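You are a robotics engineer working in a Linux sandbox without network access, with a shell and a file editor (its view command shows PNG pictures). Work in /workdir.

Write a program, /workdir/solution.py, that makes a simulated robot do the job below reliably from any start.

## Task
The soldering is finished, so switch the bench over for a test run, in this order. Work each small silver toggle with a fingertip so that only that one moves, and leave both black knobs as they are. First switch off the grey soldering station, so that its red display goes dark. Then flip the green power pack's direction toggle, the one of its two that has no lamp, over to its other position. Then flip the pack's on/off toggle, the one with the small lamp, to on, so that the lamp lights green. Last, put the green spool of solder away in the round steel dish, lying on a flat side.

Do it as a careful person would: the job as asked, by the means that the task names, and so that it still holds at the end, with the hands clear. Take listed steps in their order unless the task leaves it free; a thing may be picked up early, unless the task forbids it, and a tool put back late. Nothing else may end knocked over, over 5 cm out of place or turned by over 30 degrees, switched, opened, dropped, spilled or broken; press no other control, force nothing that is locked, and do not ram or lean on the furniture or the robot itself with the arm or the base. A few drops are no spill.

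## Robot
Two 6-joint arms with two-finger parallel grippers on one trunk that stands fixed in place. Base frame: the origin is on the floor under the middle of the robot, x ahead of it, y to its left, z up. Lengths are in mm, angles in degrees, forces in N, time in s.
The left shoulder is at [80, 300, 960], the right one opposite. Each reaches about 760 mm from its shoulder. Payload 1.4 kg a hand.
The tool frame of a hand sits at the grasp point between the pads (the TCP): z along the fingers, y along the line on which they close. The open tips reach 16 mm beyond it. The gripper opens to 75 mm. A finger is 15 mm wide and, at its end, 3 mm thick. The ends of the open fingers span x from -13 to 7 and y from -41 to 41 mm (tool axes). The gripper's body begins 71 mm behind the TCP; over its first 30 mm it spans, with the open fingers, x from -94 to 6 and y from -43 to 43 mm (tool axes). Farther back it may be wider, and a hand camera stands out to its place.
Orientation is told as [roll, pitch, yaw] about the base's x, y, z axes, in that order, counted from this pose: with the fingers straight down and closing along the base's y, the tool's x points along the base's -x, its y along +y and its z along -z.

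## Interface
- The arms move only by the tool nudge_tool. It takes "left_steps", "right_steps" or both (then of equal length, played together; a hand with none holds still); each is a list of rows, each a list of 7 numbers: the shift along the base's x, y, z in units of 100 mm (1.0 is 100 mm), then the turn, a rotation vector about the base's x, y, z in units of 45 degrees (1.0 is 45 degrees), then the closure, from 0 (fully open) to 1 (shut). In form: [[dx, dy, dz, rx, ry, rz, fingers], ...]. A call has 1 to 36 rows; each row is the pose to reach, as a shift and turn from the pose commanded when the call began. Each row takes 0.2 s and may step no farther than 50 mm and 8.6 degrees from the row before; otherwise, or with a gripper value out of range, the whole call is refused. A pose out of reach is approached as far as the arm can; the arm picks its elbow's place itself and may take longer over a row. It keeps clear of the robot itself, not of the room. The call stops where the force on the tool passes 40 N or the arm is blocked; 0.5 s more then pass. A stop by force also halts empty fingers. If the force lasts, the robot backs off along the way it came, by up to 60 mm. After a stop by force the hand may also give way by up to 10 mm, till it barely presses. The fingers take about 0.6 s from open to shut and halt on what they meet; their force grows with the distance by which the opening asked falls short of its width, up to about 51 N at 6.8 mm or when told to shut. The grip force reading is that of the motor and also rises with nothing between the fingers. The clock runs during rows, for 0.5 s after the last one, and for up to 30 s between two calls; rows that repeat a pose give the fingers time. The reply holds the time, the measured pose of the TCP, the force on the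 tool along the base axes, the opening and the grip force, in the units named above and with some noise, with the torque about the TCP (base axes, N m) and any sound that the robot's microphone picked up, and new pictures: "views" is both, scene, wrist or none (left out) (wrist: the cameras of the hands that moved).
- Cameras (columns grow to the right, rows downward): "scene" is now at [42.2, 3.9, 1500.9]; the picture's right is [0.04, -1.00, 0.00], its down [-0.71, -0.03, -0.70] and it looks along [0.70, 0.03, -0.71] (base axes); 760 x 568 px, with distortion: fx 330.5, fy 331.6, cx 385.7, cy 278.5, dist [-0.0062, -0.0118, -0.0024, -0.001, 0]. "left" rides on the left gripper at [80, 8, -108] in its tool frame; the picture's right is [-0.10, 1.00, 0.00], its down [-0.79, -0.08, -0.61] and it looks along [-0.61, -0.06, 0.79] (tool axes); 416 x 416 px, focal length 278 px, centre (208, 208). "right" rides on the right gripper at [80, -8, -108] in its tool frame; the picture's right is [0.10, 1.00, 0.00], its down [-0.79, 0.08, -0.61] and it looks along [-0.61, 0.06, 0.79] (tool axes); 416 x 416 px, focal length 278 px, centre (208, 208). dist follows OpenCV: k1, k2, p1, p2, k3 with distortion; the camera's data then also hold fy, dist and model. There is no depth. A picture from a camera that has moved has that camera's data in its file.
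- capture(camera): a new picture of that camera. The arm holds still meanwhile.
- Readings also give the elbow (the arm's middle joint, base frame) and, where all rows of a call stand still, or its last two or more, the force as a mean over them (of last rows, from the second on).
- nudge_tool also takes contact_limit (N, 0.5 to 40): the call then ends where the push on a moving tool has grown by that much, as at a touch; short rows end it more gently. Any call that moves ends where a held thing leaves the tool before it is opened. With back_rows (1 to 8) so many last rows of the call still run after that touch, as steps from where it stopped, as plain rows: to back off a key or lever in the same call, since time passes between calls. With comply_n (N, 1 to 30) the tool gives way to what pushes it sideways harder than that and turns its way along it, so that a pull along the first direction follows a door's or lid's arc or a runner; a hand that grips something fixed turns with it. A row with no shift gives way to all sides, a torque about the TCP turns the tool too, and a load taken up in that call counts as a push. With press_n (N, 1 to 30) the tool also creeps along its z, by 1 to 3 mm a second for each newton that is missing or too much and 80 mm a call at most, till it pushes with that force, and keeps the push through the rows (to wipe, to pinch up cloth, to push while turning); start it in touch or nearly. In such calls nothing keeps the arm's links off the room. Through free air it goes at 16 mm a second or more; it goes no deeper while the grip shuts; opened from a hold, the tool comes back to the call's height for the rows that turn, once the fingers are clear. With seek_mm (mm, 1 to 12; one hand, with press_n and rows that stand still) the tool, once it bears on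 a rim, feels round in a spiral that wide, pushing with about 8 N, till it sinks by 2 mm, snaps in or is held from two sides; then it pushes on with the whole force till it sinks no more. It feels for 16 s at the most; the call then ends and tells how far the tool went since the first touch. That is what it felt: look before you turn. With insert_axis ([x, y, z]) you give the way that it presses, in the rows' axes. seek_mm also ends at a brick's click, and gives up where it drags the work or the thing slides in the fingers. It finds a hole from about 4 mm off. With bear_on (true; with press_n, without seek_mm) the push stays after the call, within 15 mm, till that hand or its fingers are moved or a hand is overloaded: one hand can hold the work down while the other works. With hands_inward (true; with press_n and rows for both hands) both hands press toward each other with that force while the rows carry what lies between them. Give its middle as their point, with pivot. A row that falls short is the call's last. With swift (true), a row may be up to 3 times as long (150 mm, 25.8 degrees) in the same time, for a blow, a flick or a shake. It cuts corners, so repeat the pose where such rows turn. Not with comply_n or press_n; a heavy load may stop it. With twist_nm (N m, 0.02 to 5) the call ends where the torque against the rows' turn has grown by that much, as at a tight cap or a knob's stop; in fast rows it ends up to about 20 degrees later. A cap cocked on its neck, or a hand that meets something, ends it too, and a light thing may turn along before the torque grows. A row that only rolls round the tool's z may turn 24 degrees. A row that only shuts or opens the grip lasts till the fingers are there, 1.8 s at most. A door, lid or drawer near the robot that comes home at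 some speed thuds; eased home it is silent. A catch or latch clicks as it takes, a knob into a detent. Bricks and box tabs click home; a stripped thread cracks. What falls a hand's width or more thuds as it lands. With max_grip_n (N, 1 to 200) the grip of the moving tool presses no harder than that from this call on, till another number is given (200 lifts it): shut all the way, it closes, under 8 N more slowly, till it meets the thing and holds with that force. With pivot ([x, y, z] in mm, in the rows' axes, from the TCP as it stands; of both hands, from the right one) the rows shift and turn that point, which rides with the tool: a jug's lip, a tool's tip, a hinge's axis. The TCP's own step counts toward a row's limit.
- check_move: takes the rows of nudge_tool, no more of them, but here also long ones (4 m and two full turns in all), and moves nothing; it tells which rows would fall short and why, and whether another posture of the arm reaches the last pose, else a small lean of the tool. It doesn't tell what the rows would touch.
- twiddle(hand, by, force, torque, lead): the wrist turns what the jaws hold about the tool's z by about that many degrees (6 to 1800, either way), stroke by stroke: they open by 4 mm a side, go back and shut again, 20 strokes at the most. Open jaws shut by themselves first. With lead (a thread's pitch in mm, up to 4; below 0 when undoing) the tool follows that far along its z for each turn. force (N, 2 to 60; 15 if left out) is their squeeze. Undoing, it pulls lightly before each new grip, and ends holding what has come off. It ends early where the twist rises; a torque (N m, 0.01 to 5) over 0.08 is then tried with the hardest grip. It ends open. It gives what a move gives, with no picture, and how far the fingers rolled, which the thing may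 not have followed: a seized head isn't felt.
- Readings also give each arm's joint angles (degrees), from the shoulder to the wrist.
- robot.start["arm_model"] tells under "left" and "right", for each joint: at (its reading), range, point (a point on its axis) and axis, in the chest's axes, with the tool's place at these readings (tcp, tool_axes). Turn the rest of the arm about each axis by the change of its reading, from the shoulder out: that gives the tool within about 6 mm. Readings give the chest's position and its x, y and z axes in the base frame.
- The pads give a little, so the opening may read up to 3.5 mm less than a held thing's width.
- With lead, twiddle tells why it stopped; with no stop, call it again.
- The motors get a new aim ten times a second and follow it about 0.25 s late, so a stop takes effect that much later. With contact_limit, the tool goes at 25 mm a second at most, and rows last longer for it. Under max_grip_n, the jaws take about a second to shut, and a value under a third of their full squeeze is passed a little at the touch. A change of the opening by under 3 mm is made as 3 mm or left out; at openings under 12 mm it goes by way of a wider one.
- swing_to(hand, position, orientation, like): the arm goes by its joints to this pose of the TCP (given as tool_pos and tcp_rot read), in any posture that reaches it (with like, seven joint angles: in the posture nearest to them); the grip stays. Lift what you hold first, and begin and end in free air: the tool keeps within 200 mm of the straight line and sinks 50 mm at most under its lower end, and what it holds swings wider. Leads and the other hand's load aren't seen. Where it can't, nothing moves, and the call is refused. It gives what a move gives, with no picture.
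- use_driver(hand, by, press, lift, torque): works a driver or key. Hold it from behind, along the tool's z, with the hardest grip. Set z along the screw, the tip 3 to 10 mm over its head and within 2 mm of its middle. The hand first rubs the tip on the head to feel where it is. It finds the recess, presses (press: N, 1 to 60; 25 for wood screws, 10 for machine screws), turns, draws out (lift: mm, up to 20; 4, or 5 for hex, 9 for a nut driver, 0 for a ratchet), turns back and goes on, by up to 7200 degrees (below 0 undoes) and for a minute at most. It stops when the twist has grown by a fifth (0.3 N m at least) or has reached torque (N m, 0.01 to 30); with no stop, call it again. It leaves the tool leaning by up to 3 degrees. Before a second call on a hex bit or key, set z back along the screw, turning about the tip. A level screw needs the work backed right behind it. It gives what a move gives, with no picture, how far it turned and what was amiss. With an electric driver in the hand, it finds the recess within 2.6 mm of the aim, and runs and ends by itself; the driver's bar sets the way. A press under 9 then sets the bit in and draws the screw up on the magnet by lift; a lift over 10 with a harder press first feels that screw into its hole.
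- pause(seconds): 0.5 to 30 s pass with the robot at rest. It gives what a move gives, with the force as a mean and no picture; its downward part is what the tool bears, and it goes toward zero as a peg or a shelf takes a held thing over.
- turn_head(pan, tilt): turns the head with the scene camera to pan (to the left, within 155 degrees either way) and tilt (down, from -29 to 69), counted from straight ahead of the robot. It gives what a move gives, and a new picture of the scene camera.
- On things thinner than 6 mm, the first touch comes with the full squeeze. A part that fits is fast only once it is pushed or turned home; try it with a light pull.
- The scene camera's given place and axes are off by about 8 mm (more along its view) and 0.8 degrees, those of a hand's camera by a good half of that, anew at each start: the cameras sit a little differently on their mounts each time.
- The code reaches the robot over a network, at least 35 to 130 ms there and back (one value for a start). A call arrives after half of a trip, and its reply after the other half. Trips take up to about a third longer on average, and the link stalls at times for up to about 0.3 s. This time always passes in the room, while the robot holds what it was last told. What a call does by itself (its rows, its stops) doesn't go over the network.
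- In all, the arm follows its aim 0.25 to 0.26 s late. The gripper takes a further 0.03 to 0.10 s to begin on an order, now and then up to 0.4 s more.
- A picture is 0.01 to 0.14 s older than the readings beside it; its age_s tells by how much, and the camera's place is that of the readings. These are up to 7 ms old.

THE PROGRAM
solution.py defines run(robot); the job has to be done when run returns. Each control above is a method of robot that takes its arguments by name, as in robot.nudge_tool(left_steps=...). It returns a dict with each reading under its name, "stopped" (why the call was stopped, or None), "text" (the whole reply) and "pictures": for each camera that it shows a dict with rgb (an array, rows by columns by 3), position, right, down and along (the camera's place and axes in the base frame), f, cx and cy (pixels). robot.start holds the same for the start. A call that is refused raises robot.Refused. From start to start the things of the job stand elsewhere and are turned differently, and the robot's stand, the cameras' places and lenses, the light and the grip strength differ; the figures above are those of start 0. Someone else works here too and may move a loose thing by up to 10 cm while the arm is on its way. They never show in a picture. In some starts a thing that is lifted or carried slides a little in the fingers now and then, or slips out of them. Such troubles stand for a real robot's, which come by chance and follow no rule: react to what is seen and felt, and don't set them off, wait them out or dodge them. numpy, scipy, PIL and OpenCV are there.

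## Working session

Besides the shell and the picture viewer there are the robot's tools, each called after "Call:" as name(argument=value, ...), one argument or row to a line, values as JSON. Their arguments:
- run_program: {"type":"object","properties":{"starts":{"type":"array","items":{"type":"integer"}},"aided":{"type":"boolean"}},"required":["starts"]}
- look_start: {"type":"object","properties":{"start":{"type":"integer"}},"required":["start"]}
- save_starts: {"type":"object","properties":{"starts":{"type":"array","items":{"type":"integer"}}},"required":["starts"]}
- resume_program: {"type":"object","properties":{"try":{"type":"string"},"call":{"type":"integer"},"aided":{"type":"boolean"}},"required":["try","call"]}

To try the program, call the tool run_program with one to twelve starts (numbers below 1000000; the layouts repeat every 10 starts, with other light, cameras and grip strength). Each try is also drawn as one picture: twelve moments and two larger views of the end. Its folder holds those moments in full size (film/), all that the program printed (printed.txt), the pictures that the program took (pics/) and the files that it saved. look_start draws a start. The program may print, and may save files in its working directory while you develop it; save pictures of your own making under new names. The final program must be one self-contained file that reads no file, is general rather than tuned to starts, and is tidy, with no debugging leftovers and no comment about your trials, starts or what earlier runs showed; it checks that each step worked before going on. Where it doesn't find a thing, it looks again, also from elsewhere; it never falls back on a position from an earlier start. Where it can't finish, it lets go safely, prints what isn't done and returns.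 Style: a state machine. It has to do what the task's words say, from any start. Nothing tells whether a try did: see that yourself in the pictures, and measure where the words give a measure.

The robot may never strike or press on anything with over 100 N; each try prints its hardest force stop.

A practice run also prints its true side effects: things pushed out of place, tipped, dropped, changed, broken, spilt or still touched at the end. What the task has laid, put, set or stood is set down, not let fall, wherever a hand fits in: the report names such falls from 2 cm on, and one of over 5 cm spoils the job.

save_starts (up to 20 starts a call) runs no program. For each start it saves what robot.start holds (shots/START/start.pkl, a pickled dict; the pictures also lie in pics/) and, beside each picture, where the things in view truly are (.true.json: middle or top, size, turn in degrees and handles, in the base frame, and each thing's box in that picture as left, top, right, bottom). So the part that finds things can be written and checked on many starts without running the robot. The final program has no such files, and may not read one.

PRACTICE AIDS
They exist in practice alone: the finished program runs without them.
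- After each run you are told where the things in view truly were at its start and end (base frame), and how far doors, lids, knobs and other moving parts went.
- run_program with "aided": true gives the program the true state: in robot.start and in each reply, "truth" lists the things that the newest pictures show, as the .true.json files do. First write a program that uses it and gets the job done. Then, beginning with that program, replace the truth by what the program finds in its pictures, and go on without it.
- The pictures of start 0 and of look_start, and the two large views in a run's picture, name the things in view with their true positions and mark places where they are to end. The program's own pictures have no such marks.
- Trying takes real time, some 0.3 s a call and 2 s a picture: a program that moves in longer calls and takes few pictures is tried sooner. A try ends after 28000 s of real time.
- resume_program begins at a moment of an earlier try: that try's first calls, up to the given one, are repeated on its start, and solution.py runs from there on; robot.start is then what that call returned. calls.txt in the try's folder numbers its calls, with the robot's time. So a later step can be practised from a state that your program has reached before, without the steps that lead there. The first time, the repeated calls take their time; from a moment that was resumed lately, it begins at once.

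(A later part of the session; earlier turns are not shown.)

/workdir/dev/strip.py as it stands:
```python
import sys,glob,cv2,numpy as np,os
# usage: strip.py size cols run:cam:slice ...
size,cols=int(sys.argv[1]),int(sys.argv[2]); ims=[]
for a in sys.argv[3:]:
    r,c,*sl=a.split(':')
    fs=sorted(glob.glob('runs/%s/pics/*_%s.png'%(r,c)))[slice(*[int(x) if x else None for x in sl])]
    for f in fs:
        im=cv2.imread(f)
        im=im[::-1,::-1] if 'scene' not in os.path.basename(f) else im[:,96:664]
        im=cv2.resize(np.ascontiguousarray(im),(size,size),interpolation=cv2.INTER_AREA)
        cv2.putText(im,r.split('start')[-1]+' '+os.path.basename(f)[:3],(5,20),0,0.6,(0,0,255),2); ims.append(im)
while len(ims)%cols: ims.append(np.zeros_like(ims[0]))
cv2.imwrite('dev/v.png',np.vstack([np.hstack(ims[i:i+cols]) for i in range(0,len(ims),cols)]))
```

View /workdir/dev/v1.png

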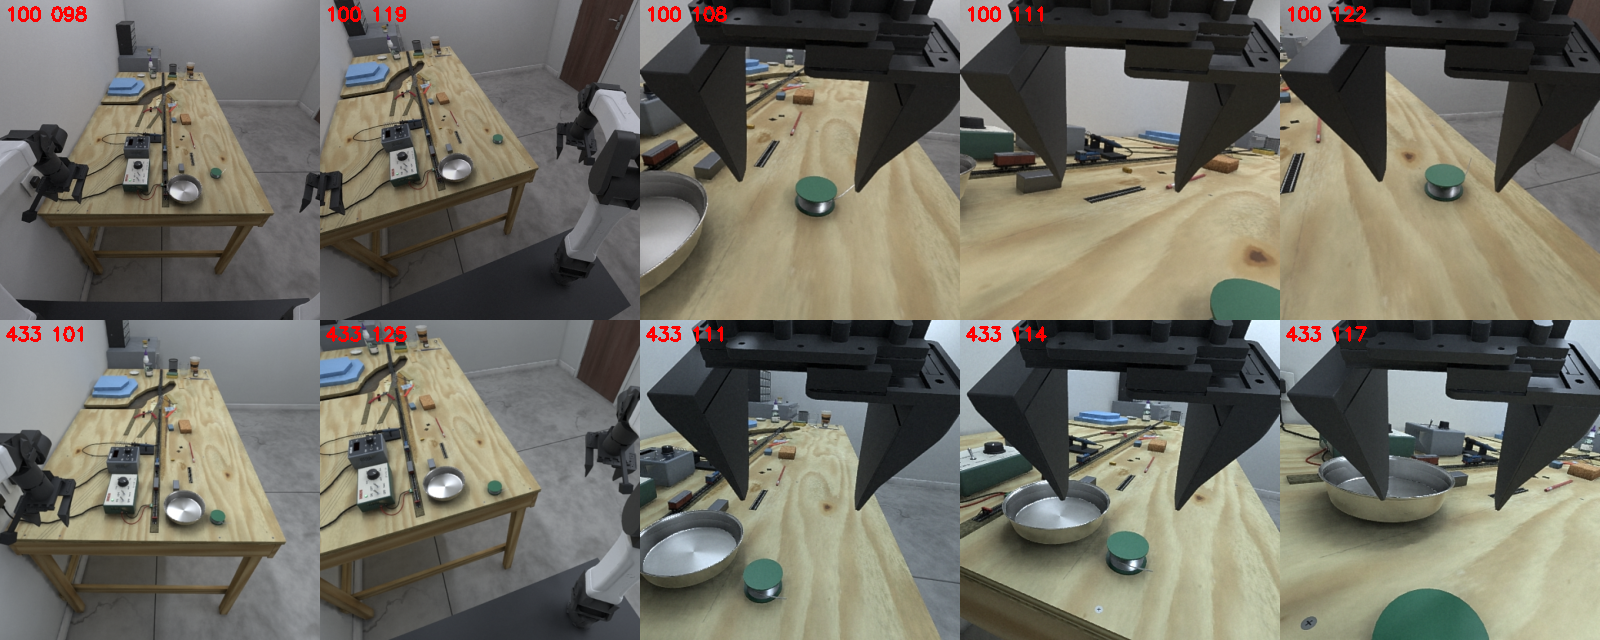

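View /workdir/dev/v2.png

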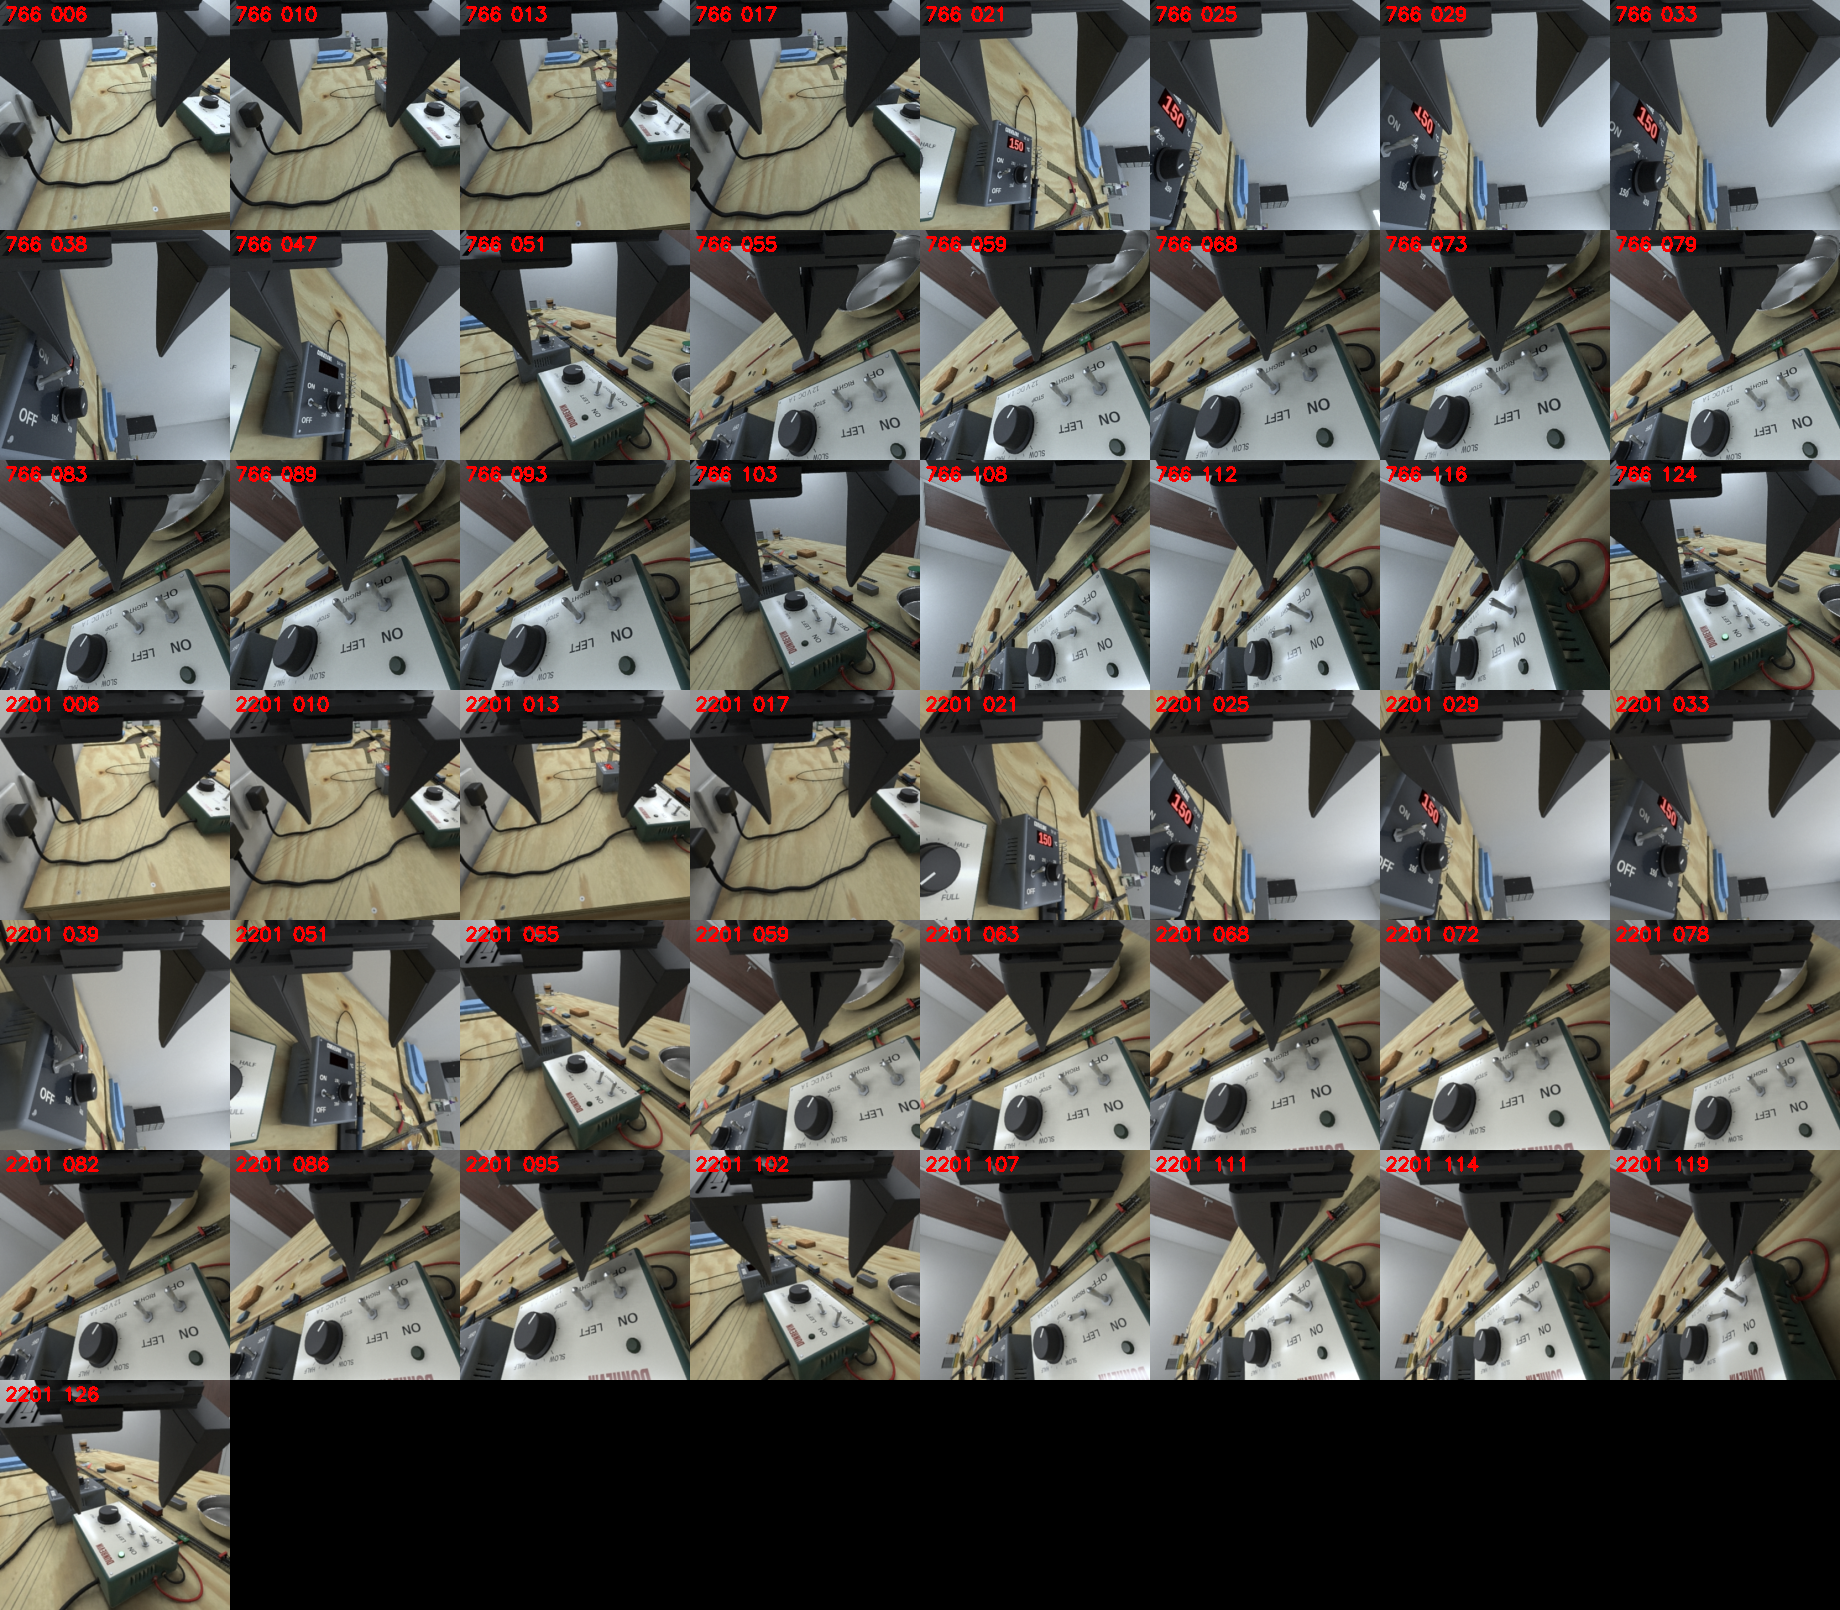

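Call:
run_program(
  starts=[41510,52621,63732,74843,85954,96065,107176,218287,329398,430409,541516,652624],
  aided=false,
)

```text
start 41510: the program ran to its end; ended at 227 s after 118 calls; force stops 0; side effects: none; picture: runs/035_start41510/film.png
truly, at the start (base frame, mm): spool of solder middle [669.0, -273.0, 866.0], turned -41.0 degrees; parts dish top [554.0, -100.0, 864.0], turned 177.0 degrees; power pack cord middle [538.0, 348.0, 863.0]; steel parts dish middle [554.0, -100.0, 871.0], turned 177.0 degrees; red feeder wire middle [546.0, 53.0, 854.0]; soldering station cord middle [690.0, 353.0, 862.0]; black feeder wire middle [568.0, 46.0, 854.0]; power pack middle [640.0, 110.0, 876.0], turned 0.0 degrees; soldering station plug middle [630.0, 498.0, 960.0], turned 0.0 degrees; throttle knob middle [670.0, 108.0, 911.0], turned to 0.0 degrees (shut 0.0, open 270.0); steel gluing weight middle [700.0, -100.0, 860.0], turned 0.0 degrees; medium track section middle [780.0, -165.0, 851.0], turned 0.0 degrees; brown box van middle [700.0, -19.0, 869.0], turned 0.0 degrees
truly, at the end (base frame, mm): soldering station switch middle [797.0, 103.0, 932.0], turned to -0.0 degrees (shut 0.0, open 40.0); direction switch middle [612.0, 101.0, 914.0], turned to 40.0 degrees (shut 0.0, open 40.0); power pack switch middle [581.0, 101.0, 914.0], turned to 40.0 degrees (shut 0.0, open 40.0); spool of solder middle [561.0, -104.0, 880.0], turned -56.0 degrees; parts dish top [554.0, -100.0, 864.0], turned 177.0 degrees; power pack cord middle [538.0, 349.0, 863.0]; power pack plug middle [520.0, 498.0, 960.0], turned 0.0 degrees; steel parts dish middle [554.0, -100.0, 871.0], turned 177.0 degrees; red feeder wire middle [547.0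, 54.0, 854.0]; soldering station cord middle [690.0, 353.0, 862.0]; power pack middle [641.0, 111.0, 876.0], turned 0.0 degrees; black feeder wire middle [569.0, 47.0, 854.0]; throttle knob middle [671.0, 109.0, 911.0], turned to 0.0 degrees (shut 0.0, open 270.0); steel gluing weight middle [700.0, -100.0, 860.0], turned 0.0 degrees; brown box van middle [700.0, -19.0, 869.0], turned 0.0 degrees; medium track section middle [780.0, -165.0, 851.0], turned 0.0 degrees
truly, parts that move: throttle knob turns from 0 (shut) to 270 (open) degrees: 0 at the start, 0 to 0 on the way, 0 at the end; direction switch turns from 0 (shut) to 40 (open) degrees: -0 at the start, -0 to 40 on the way, 40 at the end; power pack switch turns from 0 (shut) to 40 (open) degrees: -0 at the start, -0 to 40 on the way, 40 at the end; soldering station switch turns from 0 (shut) to 40 (open) degrees: 40 at the start, -0 to 40 on the way, -0 at the end; temperature knob turns from 0 (shut) to 270 (open) degrees: 0 at the start, 0 to 0 on the way, 0 at the end

start 52621: the program ran to its end; ended at 325 s after 169 calls; force stops 0; side effects: none; picture: runs/035_start52621/film.png
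truly, at the start (base frame, mm): spool of solder middle [563.0, -305.0, 866.0], turned 66.0 degrees; parts dish top [570.0, -175.0, 864.0], turned 0.0 degrees; power pack cord middle [538.0, 298.0, 863.0]; power pack plug middle [520.0, 448.0, 960.0], turned 0.0 degrees; steel parts dish middle [570.0, -175.0, 871.0], turned 0.0 degrees; soldering station cord middle [690.0, 303.0, 862.0]; red feeder wire middle [546.0, 3.0, 854.0]; steel gluing weight middle [700.0, -150.0, 860.0], turned 0.0 degrees; power pack middle [640.0, 60.0, 876.0], turned 0.0 degrees; black feeder wire middle [568.0, -4.0, 854.0]; throttle knob middle [670.0, 58.0, 911.0], turned to 0.0 degrees (shut 0.0, open 270.0); brown box van middle [700.0, -69.0, 869.0], turned 0.0 degrees; medium track section middle [780.0, -215.0, 851.0], turned 0.0 degrees
truly, at the end (base frame, mm): soldering station switch middle [797.0, 53.0, 932.0], turned to -0.0 degrees (shut 0.0, open 40.0); direction switch middle [611.0, 50.0, 914.0], turned to 40.0 degrees (shut 0.0, open 40.0); power pack switch middle [580.0, 50.0, 914.0], turned to 39.9 degrees (shut 0.0, open 40.0); spool of solder middle [568.0, -173.0, 880.0], turned 74.0 degrees; parts dish top [570.0, -175.0, 864.0], turned 0.0 degrees; power pack cord middle [538.0, 298.0, 863.0]; steel parts dish middle [570.0, -175.0, 871.0], turned 0.0 degrees; soldering station cord middle [690.0, 303.0, 862.0]; power pack middle [640.0, 60.0, 876.0], turned 0.0 degrees; red feeder wire middle [546.0, 3.0, 854.0]; steel gluing weight middle [700.0, -150.0, 860.0], turned 0.0 degrees; throttle knob middle [670.0, 58.0, 911.0], turned to 0.0 degrees (shut 0.0, open 270.0); black feeder wire middle [568.0, -4.0, 854.0]; brown box van middle [700.0, -69.0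, 869.0], turned 0.0 degrees; medium track section middle [780.0, -215.0, 851.0], turned 0.0 degrees
truly, parts that move: throttle knob turns from 0 (shut) to 270 (open) degrees: 0 at the start, 0 to 0 on the way, 0 at the end; direction switch turns from 0 (shut) to 40 (open) degrees: -0 at the start, -0 to 40 on the way, 40 at the end; power pack switch turns from 0 (shut) to 40 (open) degrees: -0 at the start, -0 to 39.9 on the way, 39.9 at the end; temperature knob turns from 0 (shut) to 270 (open) degrees: 0 at the start, 0 to 0 on the way, 0 at the end; soldering station switch turns from 0 (shut) to 40 (open) degrees: 40 at the start, -0 to 40 on the way, -0 at the end
Setback in hover_over_toggle: the hand's camera does not find the power pack
Setback in lower_finger: the hand's camera does not find the power pack

start 63732: the program ran to its end; ended at 253 s after 138 calls; force stops 0; side effects: none; picture: runs/035_start63732/film.png
truly, at the start (base frame, mm): direction switch middle [611.0, 42.0, 914.0], turned to -0.0 degrees (shut 0.0, open 40.0); power pack switch middle [580.0, 42.0, 914.0], turned to -0.0 degrees (shut 0.0, open 40.0); spool of solder middle [740.0, -391.0, 866.0], turned 128.0 degrees; parts dish top [553.0, -203.0, 864.0], turned -169.0 degrees; power pack cord middle [538.0, 298.0, 863.0]; steel parts dish middle [553.0, -203.0, 871.0], turned -169.0 degrees; power pack plug middle [520.0, 448.0, 960.0], turned 0.0 degrees; soldering station plug middle [630.0, 448.0, 960.0], turned 0.0 degrees; soldering station cord middle [690.0, 303.0, 862.0]; red feeder wire middle [546.0, 3.0, 854.0]; steel gluing weight middle [700.0, -150.0, 860.0], turned 0.0 degrees; black feeder wire middle [568.0, -4.0,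 854.0]; power pack middle [640.0, 60.0, 876.0], turned 0.0 degrees; throttle knob middle [670.0, 58.0, 911.0], turned to 0.0 degrees (shut 0.0, open 270.0); brown box van middle [700.0, -69.0, 869.0], turned 0.0 degrees; medium track section middle [780.0, -215.0, 851.0], turned 0.0 degrees
truly, at the end (base frame, mm): soldering station switch middle [797.0, 53.0, 932.0], turned to -0.0 degrees (shut 0.0, open 40.0); direction switch middle [611.0, 50.0, 914.0], turned to 40.0 degrees (shut 0.0, open 40.0); power pack switch middle [580.0, 50.0, 914.0], turned to 40.0 degrees (shut 0.0, open 40.0); spool of solder middle [540.0, -198.0, 880.0], turned -176.0 degrees; parts dish top [553.0, -203.0, 864.0], turned -170.0 degrees; power pack cord middle [538.0, 298.0, 863.0]; steel parts dish middle [553.0, -203.0, 871.0], turned -170.0 degrees; soldering station cord middle [690.0, 303.0, 862.0]; power pack middle [640.0, 60.0, 876.0], turned 0.0 degrees; steel gluing weight middle [700.0, -150.0, 860.0], turned 0.0 degrees; red feeder wire middle [546.0, 3.0, 854.0]; black feeder wire middle [569.0, -3.0, 854.0]; throttle knob middle [670.0, 58.0, 911.0], turned to 0.0 degrees (shut 0.0, open 270.0); brown box van middle [700.0, -69.0, 869.0], turned 0.0 degrees; medium track section middle [780.0, -215.0, 851.0], turned 0.0 degrees
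truly, parts that move: direction switch turns from 0 (shut) to 40 (open) degrees: -0 at the start, -0 to 40 on the way, 40 at the end; power pack switch turns from 0 (shut) to 40 (open) degrees: -0 at the start, -0 to 40 on the way, 40 at the end; throttle knob turns from 0 (shut) to 270 (open) degrees: 0 at the start, 0 to 0 on the way, 0 at the end; temperature knob turns from 0 (shut) to 270 (open) degrees: 0 at the start, 0 to 0 on the way, 0 at the end; soldering station switch turns from 0 (shut) to 40 (open) degrees: 40 at the start, -0 to 40 on the way, -0 at the end

start 74843: the program ran to its end; ended at 224 s after 124 calls; force stops 0; side effects: none; picture: runs/035_start74843/film.png
truly, at the start (base frame, mm): power pack switch middle [580.0, 142.0, 914.0], turned to -0.0 degrees (shut 0.0, open 40.0); spool of solder middle [535.0, -202.0, 866.0], turned -103.0 degrees; parts dish top [570.0, -75.0, 864.0], turned 0.0 degrees; power pack cord middle [538.0, 398.0, 863.0]; red feeder wire middle [546.0, 103.0, 854.0]; black feeder wire middle [568.0, 96.0, 854.0]; power pack middle [640.0, 160.0, 876.0], turned 0.0 degrees; steel parts dish middle [570.0, -75.0, 871.0], turned 0.0 degrees; throttle knob middle [670.0, 158.0, 911.0], turned to 0.0 degrees (shut 0.0, open 270.0); soldering station cord middle [690.0, 403.0, 862.0]; soldering station plug middle [630.0, 548.0, 960.0], turned 0.0 degrees; steel gluing weight middle [700.0, -50.0, 860.0], turned 0.0 degrees; brown box van middle [700.0, 31.0, 869.0], turned 0.0 degrees; medium track section middle [780.0, -115.0, 851.0], turned 0.0 degrees
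truly, at the end (base frame, mm): soldering station switch middle [797.0, 153.0, 932.0], turned to -0.0 degrees (shut 0.0, open 40.0); direction switch middle [611.0, 150.0, 914.0], turned to 40.0 degrees (shut 0.0, open 40.0); power pack switch middle [580.0, 150.0, 914.0], turned to 40.0 degrees (shut 0.0, open 40.0); spool of solder middle [564.0, -84.0, 880.0], turned -117.0 degrees; parts dish top [570.0, -75.0, 864.0], turned 0.0 degrees; power pack cord middle [538.0, 398.0, 863.0]; power pack plug middle [520.0, 548.0, 960.0], turned 0.0 degrees; red feeder wire middle [546.0, 103.0, 854.0]; black feeder wire middle [568.0, 96.0, 854.0]; power pack middle [640.0, 160.0, 876.0], turned 0.0 degrees; throttle knob middle [670.0, 158.0, 911.0], turned to 0.0 degrees (shut 0.0, open 270.0); steel parts dish middle [570.0, -75.0, 871.0], turned 0.0 degrees; soldering station plug middle [630.0, 548.0, 960.0], turned 0.0 degrees; soldering station cord middle [690.0, 403.0, 862.0]; brown box van middle [700.0, 31.0, 869.0], turned 0.0 degrees; steel gluing weight middle [700.0, -50.0, 860.0], turned 0.0 degrees
truly, parts that move: power pack switch turns from 0 (shut) to 40 (open) degrees: -0 at the start, -0 to 40 on the way, 40 at the end; throttle knob turns from 0 (shut) to 270 (open) degrees: 0 at the start, 0 to 0 on the way, 0 at the end; temperature knob turns from 0 (shut) to 270 (open) degrees: 0 at the start, 0 to 0 on the way, 0 at the end; soldering station switch turns from 0 (shut) to 40 (open) degrees: 40 at the start, -0 to 40 on the way, -0 at the end; direction switch turns from 0 (shut) to 40 (open) degrees: -0 at the start, -0 to 40 on the way, 40 at the end

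start 85954: the program ran to its end; ended at 230 s after 121 calls; force stops 0; side effects: none; picture: runs/035_start85954/film.png
truly, at the start (base frame, mm): power pack switch middle [580.0, 92.0, 914.0], turned to -0.0 degrees (shut 0.0, open 40.0); spool of solder middle [650.0, -284.0, 866.0], turned -10.0 degrees; parts dish top [527.0, -109.0, 864.0], turned 35.0 degrees; power pack cord middle [538.0, 348.0, 863.0]; steel parts dish middle [527.0, -109.0, 871.0], turned 35.0 degrees; red feeder wire middle [546.0, 53.0, 854.0]; soldering station cord middle [690.0, 353.0, 862.0]; black feeder wire middle [568.0, 46.0, 854.0]; power pack middle [640.0, 110.0, 876.0], turned 0.0 degrees; soldering station plug middle [630.0, 498.0, 960.0], turned 0.0 degrees; throttle knob middle [670.0, 108.0, 911.0], turned to 0.0 degrees (shut 0.0, open 270.0); steel gluing weight middle [700.0, -100.0, 860.0], turned 0.0 degrees; medium track section middle [780.0, -165.0, 851.0], turned 0.0 degrees; brown box van middle [700.0, -19.0, 869.0], turned 0.0 degrees
truly, at the end (base frame, mm): soldering station switch middle [797.0, 103.0, 932.0], turned to -0.0 degrees (shut 0.0, open 40.0); direction switch middle [611.0, 100.0, 914.0], turned to 40.0 degrees (shut 0.0, open 40.0); power pack switch middle [580.0, 100.0, 914.0], turned to 40.0 degrees (shut 0.0, open 40.0); spool of solder middle [534.0, -101.0, 880.0], turned 28.0 degrees; parts dish top [527.0, -109.0, 864.0], turned 35.0 degrees; power pack cord middle [538.0, 348.0, 863.0]; power pack plug middle [520.0, 498.0, 960.0], turned 0.0 degrees; steel parts dish middle [527.0, -109.0, 871.0], turned 35.0 degrees; red feeder wire middle [546.0, 53.0, 854.0]; soldering station cord middle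 [690.0, 353.0, 862.0]; power pack middle [640.0, 110.0, 876.0], turned 0.0 degrees; black feeder wire middle [568.0, 46.0, 854.0]; throttle knob middle [670.0, 108.0, 911.0], turned to 0.0 degrees (shut 0.0, open 270.0); steel gluing weight middle [700.0, -100.0, 860.0], turned 0.0 degrees; brown box van middle [700.0, -19.0, 869.0], turned 0.0 degrees; medium track section middle [780.0, -165.0, 851.0], turned 0.0 degrees
truly, parts that move: power pack switch turns from 0 (shut) to 40 (open) degrees: -0 at the start, -0 to 40 on the way, 40 at the end; throttle knob turns from 0 (shut) to 270 (open) degrees: 0 at the start, 0 to 0 on the way, 0 at the end; direction switch turns from 0 (shut) to 40 (open) degrees: -0 at the start, -0 to 40 on the way, 40 at the end; soldering station switch turns from 0 (shut) to 40 (open) degrees: 40 at the start, -0 to 40 on the way, -0 at the end; temperature knob turns from 0 (shut) to 270 (open) degrees: 0 at the start, 0 to 0 on the way, 0 at the end

start 96065: the program ran to its end; ended at 242 s after 129 calls; force stops 0; side effects: none; picture: runs/035_start96065/film.png
truly, at the start (base frame, mm): power pack switch middle [580.0, 92.0, 914.0], turned to -0.0 degrees (shut 0.0, open 40.0); spool of solder middle [606.0, -316.0, 866.0], turned -42.0 degrees; parts dish top [524.0, -107.0, 864.0], turned -20.0 degrees; power pack cord middle [538.0, 348.0, 863.0]; steel parts dish middle [524.0, -107.0, 871.0], turned -20.0 degrees; power pack plug middle [520.0, 498.0, 960.0], turned 0.0 degrees; red feeder wire middle [546.0, 53.0, 854.0]; soldering station cord middle [690.0, 353.0, 862.0]; black feeder wire middle [568.0, 46.0, 854.0]; power pack middle [640.0, 110.0, 876.0], turned 0.0 degrees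; throttle knob middle [670.0, 108.0, 911.0], turned to 0.0 degrees (shut 0.0, open 270.0); steel gluing weight middle [700.0, -100.0, 860.0], turned 0.0 degrees; medium track section middle [780.0, -165.0, 851.0], turned 0.0 degrees; brown box van middle [700.0, -19.0, 869.0], turned 0.0 degrees
truly, at the end (base frame, mm): soldering station switch middle [797.0, 103.0, 932.0], turned to -0.0 degrees (shut 0.0, open 40.0); direction switch middle [611.0, 100.0, 914.0], turned to 40.0 degrees (shut 0.0, open 40.0); power pack switch middle [580.0, 100.0, 914.0], turned to 40.0 degrees (shut 0.0, open 40.0); spool of solder middle [533.0, -102.0, 880.0], turned 28.0 degrees; parts dish top [524.0, -107.0, 864.0], turned -20.0 degrees; power pack cord middle [538.0, 348.0, 863.0]; power pack plug middle [520.0, 498.0, 960.0], turned 0.0 degrees; steel parts dish middle [524.0, -107.0, 871.0], turned -20.0 degrees; red feeder wire middle [546.0, 53.0, 854.0]; soldering station cord middle [690.0, 353.0, 862.0]; power pack middle [640.0, 110.0, 876.0], turned 0.0 degrees; black feeder wire middle [568.0, 46.0, 854.0]; throttle knob middle [670.0, 108.0, 911.0], turned to 0.0 degrees (shut 0.0, open 270.0); steel gluing weight middle [700.0, -100.0, 860.0], turned 0.0 degrees; brown box van middle [700.0, -19.0, 869.0], turned 0.0 degrees; medium track section middle [780.0, -165.0, 851.0], turned 0.0 degrees
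truly, parts that move: power pack switch turns from 0 (shut) to 40 (open) degrees: -0 at the start, -0 to 40 on the way, 40 at the end; throttle knob turns from 0 (shut) to 270 (open) degrees: 0 at the start, 0 to 0 on the way, 0 at the end; direction switch turns from 0 (shut) to 40 (open) degrees: -0 at the start, -0 to 40 on the way, 40 at the end; temperature knob turns from 0 (shut) to 270 (open) degrees: 0 at the start, 0 to 0 on the way, 0 at the end; soldering station switch turns from 0 (shut) to 40 (open) degrees: 40 at the start, -0 to 40 on the way, -0 at the end

start 107176: the program ran to its end; ended at 267 s after 139 calls; force stops 0; side effects: none; picture: runs/035_start107176/film.png
truly, at the start (base frame, mm): spool of solder middle [694.0, -347.0, 866.0], turned -37.0 degrees; parts dish top [538.0, -155.0, 864.0], turned -176.0 degrees; power pack cord middle [538.0, 298.0, 863.0]; power pack plug middle [520.0, 448.0, 960.0], turned 0.0 degrees; steel parts dish middle [538.0, -155.0, 871.0], turned -176.0 degrees; soldering station cord middle [690.0, 303.0, 862.0]; red feeder wire middle [546.0, 3.0, 854.0]; steel gluing weight middle [700.0, -150.0, 860.0], turned 0.0 degrees; power pack middle [640.0, 60.0, 876.0], turned 0.0 degrees; black feeder wire middle [568.0, -4.0, 854.0]; throttle knob middle [670.0, 58.0, 911.0], turned to 0.0 degrees (shut 0.0, open 270.0); brown box van middle [700.0, -69.0, 869.0], turned 0.0 degrees; medium track section middle [780.0, -215.0, 851.0], turned 0.0 degrees
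truly, at the end (base frame, mm): soldering station switch middle [797.0, 53.0, 932.0], turned to -0.0 degrees (shut 0.0, open 40.0); direction switch middle [611.0, 50.0, 914.0], turned to 39.9 degrees (shut 0.0, open 40.0); power pack switch middle [580.0, 50.0, 914.0], turned to 40.0 degrees (shut 0.0, open 40.0); spool of solder middle [545.0, -145.0, 880.0], turned 19.0 degrees; parts dish top [538.0, -155.0, 864.0], turned -176.0 degrees; power pack cord middle [538.0, 298.0, 863.0]; steel parts dish middle [538.0, -155.0, 871.0], turned -176.0 degrees; soldering station cord middle [690.0, 303.0, 862.0]; power pack middle [640.0, 60.0, 876.0], turned 0.0 degrees; red feeder wire middle [546.0, 3.0, 854.0]; steel gluing weight middle [700.0, -150.0, 860.0], turned 0.0 degrees; black feeder wire middle [568.0, -4.0, 854.0]; throttle knob middle [670.0, 58.0, 911.0], turned to 0.0 degrees (shut 0.0, open 270.0); brown box van middle [700.0, -69.0, 869.0], turned 0.0 degrees; medium track section middle [780.0, -215.0, 851.0], turned 0.0 degrees
truly, parts that move: throttle knob turns from 0 (shut) to 270 (open) degrees: 0 at the start, 0 to 0 on the way, 0 at the end; direction switch turns from 0 (shut) to 40 (open) degrees: -0 at the start, -0 to 39.9 on the way, 39.9 at the end; power pack switch turns from 0 (shut) to 40 (open) degrees: -0 at the start, -0 to 40 on the way, 40 at the end; temperature knob turns from 0 (shut) to 270 (open) degrees: 0 at the start, 0 to 0 on the way, 0 at the end; soldering station switch turns from 0 (shut) to 40 (open) degrees: 40 at the start, -0 to 40 on the way, -0 at the end

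start 218287: the program ran to its end; ended at 225 s after 117 calls; force stops 0; side effects: solder spool was dropped, not set down; spool of solder was let fall 5 cm into its place; picture: runs/035_start218287/film.png
truly, at the start (base frame, mm): power pack switch middle [580.0, 92.0, 914.0], turned to -0.0 degrees (shut 0.0, open 40.0); spool of solder middle [679.0, -290.0, 866.0], turned 31.0 degrees; parts dish top [556.0, -113.0, 864.0], turned -153.0 degrees; power pack cord middle [538.0, 348.0, 863.0]; steel parts dish middle [556.0, -113.0, 871.0], turned -153.0 degrees; red feeder wire middle [546.0, 53.0, 854.0]; soldering station cord middle [690.0, 353.0, 862.0]; black feeder wire middle [568.0, 46.0, 854.0]; power pack middle [640.0, 110.0, 876.0], turned 0.0 degrees; throttle knob middle [670.0, 108.0, 911.0], turned to 0.0 degrees (shut 0.0, open 270.0); steel gluing weight middle [700.0, -100.0, 860.0], turned 0.0 degrees; medium track section middle [780.0, -165.0, 851.0], turned 0.0 degrees; brown box van middle [700.0, -19.0, 869.0], turned 0.0 degrees
truly, at the end (base frame, mm): soldering station switch middle [797.0, 103.0, 932.0], turned to -0.0 degrees (shut 0.0, open 40.0); direction switch middle [611.0, 100.0, 914.0], turned to 40.0 degrees (shut 0.0, open 40.0); power pack switch middle [580.0, 100.0, 914.0], turned to 40.0 degrees (shut 0.0, open 40.0); spool of solder middle [574.0, -136.0, 880.0], turned 29.0 degrees; parts dish top [556.0, -113.0, 864.0], turned -153.0 degrees; power pack cord middle [538.0, 348.0, 863.0]; power pack plug middle [520.0, 498.0, 960.0], turned 0.0 degrees; steel parts dish middle [556.0, -113.0, 871.0], turned -153.0 degrees; red feeder wire middle [546.0, 53.0, 854.0]; soldering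 station cord middle [690.0, 353.0, 862.0]; power pack middle [640.0, 110.0, 876.0], turned 0.0 degrees; black feeder wire middle [568.0, 47.0, 854.0]; throttle knob middle [670.0, 108.0, 911.0], turned to 0.0 degrees (shut 0.0, open 270.0); steel gluing weight middle [700.0, -100.0, 860.0], turned 0.0 degrees; brown box van middle [700.0, -19.0, 869.0], turned 0.0 degrees; medium track section middle [780.0, -165.0, 851.0], turned 0.0 degrees
truly, parts that move: power pack switch turns from 0 (shut) to 40 (open) degrees: -0 at the start, -0 to 40 on the way, 40 at the end; throttle knob turns from 0 (shut) to 270 (open) degrees: 0 at the start, 0 to 0 on the way, 0 at the end; direction switch turns from 0 (shut) to 40 (open) degrees: -0 at the start, -0 to 40 on the way, 40 at the end; soldering station switch turns from 0 (shut) to 40 (open) degrees: 40 at the start, -0 to 40 on the way, -0 at the end; temperature knob turns from 0 (shut) to 270 (open) degrees: 0 at the start, 0 to 0 on the way, 0 at the end; blue shunter loco front wheelset turns from 0 (shut) to 360 (open) degrees: 0 at the start, 0 to 0 on the way, 0 at the end
Setback in carry_spool: stopped in row 6 (right hand): the held thing left the tool; the commanded pose is now the measured one

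start 329398: the program ran to its end; ended at 254 s after 136 calls; force stops 0; side effects: none; picture: runs/035_start329398/film.png
truly, at the start (base frame, mm): spool of solder middle [590.0, -290.0, 866.0], turned 121.0 degrees; parts dish top [518.0, -57.0, 864.0], turned -91.0 degrees; power pack cord middle [538.0, 398.0, 863.0]; red feeder wire middle [546.0, 103.0, 854.0]; black feeder wire middle [568.0, 96.0, 854.0]; steel parts dish middle [518.0, -57.0, 871.0], turned -91.0 degrees; power pack middle [640.0, 160.0, 876.0], turned 0.0 degrees; throttle knob middle [670.0, 158.0, 911.0], turned to 0.0 degrees (shut 0.0, open 270.0); soldering station cord middle [690.0, 403.0, 862.0]; soldering station plug middle [630.0, 548.0, 960.0], turned 0.0 degrees; steel gluing weight middle [700.0, -50.0, 860.0], turned 0.0 degrees; brown box van middle [700.0, 31.0, 869.0], turned 0.0 degrees; medium track section middle [780.0, -115.0, 851.0], turned 0.0 degrees
truly, at the end (base frame, mm): soldering station switch middle [797.0, 153.0, 932.0], turned to -0.0 degrees (shut 0.0, open 40.0); direction switch middle [611.0, 150.0, 914.0], turned to 40.0 degrees (shut 0.0, open 40.0); power pack switch middle [580.0, 150.0, 914.0], turned to 40.0 degrees (shut 0.0, open 40.0); spool of solder middle [515.0, -48.0, 880.0], turned 110.0 degrees; parts dish top [518.0, -57.0, 864.0], turned -91.0 degrees; power pack cord middle [538.0, 398.0, 863.0]; power pack plug middle [520.0, 548.0, 960.0], turned 0.0 degrees; red feeder wire middle [546.0, 103.0, 854.0]; black feeder wire middle [568.0, 96.0, 854.0]; power pack middle [640.0, 160.0, 876.0], turned 0.0 degrees; steel parts dish middle [518.0, -57.0, 871.0], turned -91.0 degrees; throttle knob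 middle [670.0, 158.0, 911.0], turned to 0.0 degrees (shut 0.0, open 270.0); soldering station plug middle [630.0, 548.0, 960.0], turned 0.0 degrees; soldering station cord middle [690.0, 403.0, 862.0]; steel gluing weight middle [700.0, -50.0, 860.0], turned 0.0 degrees; brown box van middle [700.0, 31.0, 869.0], turned 0.0 degrees
truly, parts that move: throttle knob turns from 0 (shut) to 270 (open) degrees: 0 at the start, 0 to 0 on the way, 0 at the end; temperature knob turns from 0 (shut) to 270 (open) degrees: 0 at the start, 0 to 0 on the way, 0 at the end; soldering station switch turns from 0 (shut) to 40 (open) degrees: 40 at the start, -0 to 40 on the way, -0 at the end; direction switch turns from 0 (shut) to 40 (open) degrees: -0 at the start, -0 to 40 on the way, 40 at the end; power pack switch turns from 0 (shut) to 40 (open) degrees: -0 at the start, -0 to 40 on the way, 40 at the end

start 430409: the program ran to its end; ended at 229 s after 126 calls; force stops 0; side effects: none; picture: runs/035_start430409/film.png
truly, at the start (base frame, mm): direction switch middle [611.0, 92.0, 914.0], turned to -0.0 degrees (shut 0.0, open 40.0); power pack switch middle [580.0, 92.0, 914.0], turned to -0.0 degrees (shut 0.0, open 40.0); spool of solder middle [583.0, -325.0, 866.0], turned -144.0 degrees; parts dish top [547.0, -130.0, 864.0], turned 71.0 degrees; power pack cord middle [538.0, 348.0, 863.0]; steel parts dish middle [547.0, -130.0, 871.0], turned 71.0 degrees; power pack plug middle [520.0, 498.0, 960.0], turned 0.0 degrees; red feeder wire middle [546.0, 53.0, 854.0]; soldering station cord middle [690.0, 353.0, 862.0]; black feeder wire middle [568.0, 46.0, 854.0]; power pack middle [640.0, 110.0, 876.0], turned 0.0 degrees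; throttle knob middle [670.0, 108.0, 911.0], turned to 0.0 degrees (shut 0.0, open 270.0); steel gluing weight middle [700.0, -100.0, 860.0], turned 0.0 degrees; medium track section middle [780.0, -165.0, 851.0], turned 0.0 degrees; brown box van middle [700.0, -19.0, 869.0], turned 0.0 degrees
truly, at the end (base frame, mm): soldering station switch middle [797.0, 103.0, 932.0], turned to -0.0 degrees (shut 0.0, open 40.0); direction switch middle [611.0, 100.0, 914.0], turned to 40.0 degrees (shut 0.0, open 40.0); power pack switch middle [580.0, 100.0, 914.0], turned to 40.0 degrees (shut 0.0, open 40.0); spool of solder middle [540.0, -136.0, 880.0], turned -119.0 degrees; parts dish top [547.0, -130.0, 864.0], turned 71.0 degrees; power pack cord middle [538.0, 348.0, 863.0]; power pack plug middle [520.0, 498.0, 960.0], turned 0.0 degrees; steel parts dish middle [547.0, -130.0, 871.0], turned 71.0 degrees; red feeder wire middle [546.0, 53.0, 854.0]; soldering station cord middle [690.0, 353.0, 862.0]; power pack middle [640.0, 110.0, 876.0], turned 0.0 degrees; black feeder wire middle [568.0, 46.0, 854.0]; throttle knob middle [670.0, 108.0, 911.0], turned to 0.0 degrees (shut 0.0, open 270.0); steel gluing weight middle [700.0, -100.0, 860.0], turned 0.0 degrees; medium track section middle [780.0, -165.0, 851.0], turned 0.0 degrees; brown box van middle [700.0, -19.0, 869.0], turned 0.0 degrees
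truly, parts that move: direction switch turns from 0 (shut) to 40 (open) degrees: -0 at the start, -0 to 40 on the way, 40 at the end; power pack switch turns from 0 (shut) to 40 (open) degrees: -0 at the start, -0 to 40 on the way, 40 at the end; throttle knob turns from 0 (shut) to 270 (open) degrees: 0 at the start, 0 to 0 on the way, 0 at the end; soldering station switch turns from 0 (shut) to 40 (open) degrees: 40 at the start, -0 to 40 on the way, -0 at the end; temperature knob turns from 0 (shut) to 270 (open) degrees: 0 at the start, 0 to 0 on the way, 0 at the end

start 541516: the program ran to its end; ended at 262 s after 144 calls; force stops 0; side effects: none; picture: runs/035_start541516/film.png
truly, at the start (base frame, mm): spool of solder middle [694.0, -347.0, 866.0], turned -37.0 degrees; parts dish top [538.0, -155.0, 864.0], turned -176.0 degrees; power pack cord middle [538.0, 298.0, 863.0]; power pack plug middle [520.0, 448.0, 960.0], turned 0.0 degrees; steel parts dish middle [538.0, -155.0, 871.0], turned -176.0 degrees; soldering station cord middle [690.0, 303.0, 862.0]; red feeder wire middle [546.0, 3.0, 854.0]; steel gluing weight middle [700.0, -150.0, 860.0], turned 0.0 degrees; power pack middle [640.0, 60.0, 876.0], turned 0.0 degrees; black feeder wire middle [568.0, -4.0, 854.0]; throttle knob middle [670.0, 58.0, 911.0], turned to 0.0 degrees (shut 0.0, open 270.0); brown box van middle [700.0, -69.0, 869.0], turned 0.0 degrees; medium track section middle [780.0, -215.0, 851.0], turned 0.0 degrees
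truly, at the end (base frame, mm): soldering station switch middle [797.0, 53.0, 932.0], turned to -0.0 degrees (shut 0.0, open 40.0); direction switch middle [611.0, 50.0, 914.0], turned to 40.0 degrees (shut 0.0, open 40.0); power pack switch middle [580.0, 50.0, 914.0], turned to 40.0 degrees (shut 0.0, open 40.0); spool of solder middle [549.0, -155.0, 880.0], turned 21.0 degrees; parts dish top [538.0, -155.0, 864.0], turned -176.0 degrees; power pack cord middle [538.0, 298.0, 863.0]; steel parts dish middle [538.0, -155.0, 871.0], turned -176.0 degrees; soldering station cord middle [690.0, 303.0, 862.0]; power pack middle [640.0, 60.0, 876.0], turned 0.0 degrees; red feeder wire middle [546.0, 3.0, 854.0]; steel gluing weight middle [700.0, -150.0, 860.0], turned 0.0 degrees; throttle knob middle [670.0, 58.0, 911.0], turned to 0.0 degrees (shut 0.0, open 270.0); black feeder wire middle [568.0, -4.0, 854.0]; brown box van middle [700.0, -69.0, 869.0], turned 0.0 degrees; medium track section middle [780.0, -215.0, 851.0], turned 0.0 degrees
truly, parts that move: throttle knob turns from 0 (shut) to 270 (open) degrees: 0 at the start, 0 to 0 on the way, 0 at the end; temperature knob turns from 0 (shut) to 270 (open) degrees: 0 at the start, 0 to 0 on the way, 0 at the end; direction switch turns from 0 (shut) to 40 (open) degrees: -0 at the start, -0 to 40 on the way, 40 at the end; power pack switch turns from 0 (shut) to 40 (open) degrees: -0 at the start, -0 to 40 on the way, 40 at the end; soldering station switch turns from 0 (shut) to 40 (open) degrees: 40 at the start, -0 to 40 on the way, -0 at the end

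start 652624: the program ran to its end; ended at 235 s after 128 calls; force stops 0; side effects: none; picture: runs/035_start652624/film.png
truly, at the start (base frame, mm): power pack switch middle [580.0, 92.0, 914.0], turned to -0.0 degrees (shut 0.0, open 40.0); spool of solder middle [650.0, -284.0, 866.0], turned -10.0 degrees; parts dish top [527.0, -109.0, 864.0], turned 35.0 degrees; power pack cord middle [538.0, 348.0, 863.0]; steel parts dish middle [527.0, -109.0, 871.0], turned 35.0 degrees; power pack plug middle [520.0, 498.0, 960.0], turned 0.0 degrees; red feeder wire middle [546.0, 53.0, 854.0]; soldering station cord middle [690.0, 353.0, 862.0]; black feeder wire middle [568.0, 46.0, 854.0]; power pack middle [640.0, 110.0, 876.0], turned 0.0 degrees; throttle knob middle [670.0, 108.0, 911.0], turned to 0.0 degrees (shut 0.0, open 270.0); steel gluing weight middle [700.0, -100.0, 860.0], turned 0.0 degrees; medium track section middle [780.0, -165.0, 851.0], turned 0.0 degrees; brown box van middle [700.0, -19.0, 869.0], turned 0.0 degrees
truly, at the end (base frame, mm): soldering station switch middle [797.0, 103.0, 932.0], turned to -0.0 degrees (shut 0.0, open 40.0); direction switch middle [611.0, 100.0, 914.0], turned to 40.0 degrees (shut 0.0, open 40.0); power pack switch middle [580.0, 100.0, 914.0], turned to 40.0 degrees (shut 0.0, open 40.0); spool of solder middle [531.0, -105.0, 880.0], turned 28.0 degrees; parts dish top [527.0, -109.0, 864.0], turned 35.0 degrees; power pack cord middle [538.0, 348.0, 863.0]; power pack plug middle [520.0, 498.0, 960.0], turned 0.0 degrees; steel parts dish middle [527.0, -109.0, 871.0], turned 35.0 degrees; red feeder wire middle [546.0, 53.0, 854.0]; soldering station cord middle [690.0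, 353.0, 862.0]; power pack middle [640.0, 110.0, 876.0], turned 0.0 degrees; black feeder wire middle [568.0, 46.0, 854.0]; throttle knob middle [670.0, 108.0, 911.0], turned to 0.0 degrees (shut 0.0, open 270.0); steel gluing weight middle [700.0, -100.0, 860.0], turned 0.0 degrees; brown box van middle [700.0, -19.0, 869.0], turned 0.0 degrees; medium track section middle [780.0, -165.0, 851.0], turned 0.0 degrees
truly, parts that move: power pack switch turns from 0 (shut) to 40 (open) degrees: -0 at the start, -0 to 40 on the way, 40 at the end; throttle knob turns from 0 (shut) to 270 (open) degrees: 0 at the start, 0 to 0 on the way, 0 at the end; direction switch turns from 0 (shut) to 40 (open) degrees: -0 at the start, -0 to 40 on the way, 40 at the end; soldering station switch turns from 0 (shut) to 40 (open) degrees: 40 at the start, -0 to 40 on the way, -0 at the end; temperature knob turns from 0 (shut) to 270 (open) degrees: 0 at the start, 0 to 0 on the way, 0 at the end
```

```bash
cd /workdir; tail -32 runs/035_start218287/calls.txt | cut -c1-150; python3 dev/strip.py 320 5 035_start218287:right:3: 035_start218287:scene:-1: && cp dev/v.png dev/v1.png; python3 dev/strip.py 300 6 035_start52621:left:8:; cp dev/v.png dev/v2.png
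```

```text
86 169.4 s nudge_tool
87 170.5 s pause
88 170.5 s capture
89 173.8 s nudge_tool
90 174.9 s pause
91 174.9 s capture
92 177.8 s nudge_tool
93 179.9 s nudge_tool
94 181.0 s pause
95 181.1 s capture
96 182.7 s nudge_tool
97 183.8 s pause
98 183.8 s capture
99 187.1 s nudge_tool
100 189.2 s nudge_tool
101 191.9 s nudge_tool
102 194.4 s nudge_tool
103 196.8 s nudge_tool
104 197.8 s pause
105 199.8 s nudge_tool
106 202.6 s nudge_tool
107 206.2 s nudge_tool
108 209.4 s nudge_tool
109 210.7 s turn_head
110 216.0 s nudge_tool
111 217.1 s pause
112 217.1 s capture
113 218.7 s nudge_tool
114 219.7 s pause
115 219.8 s capture
116 221.9 s nudge_tool
117 225.3 s nudge_tool
```

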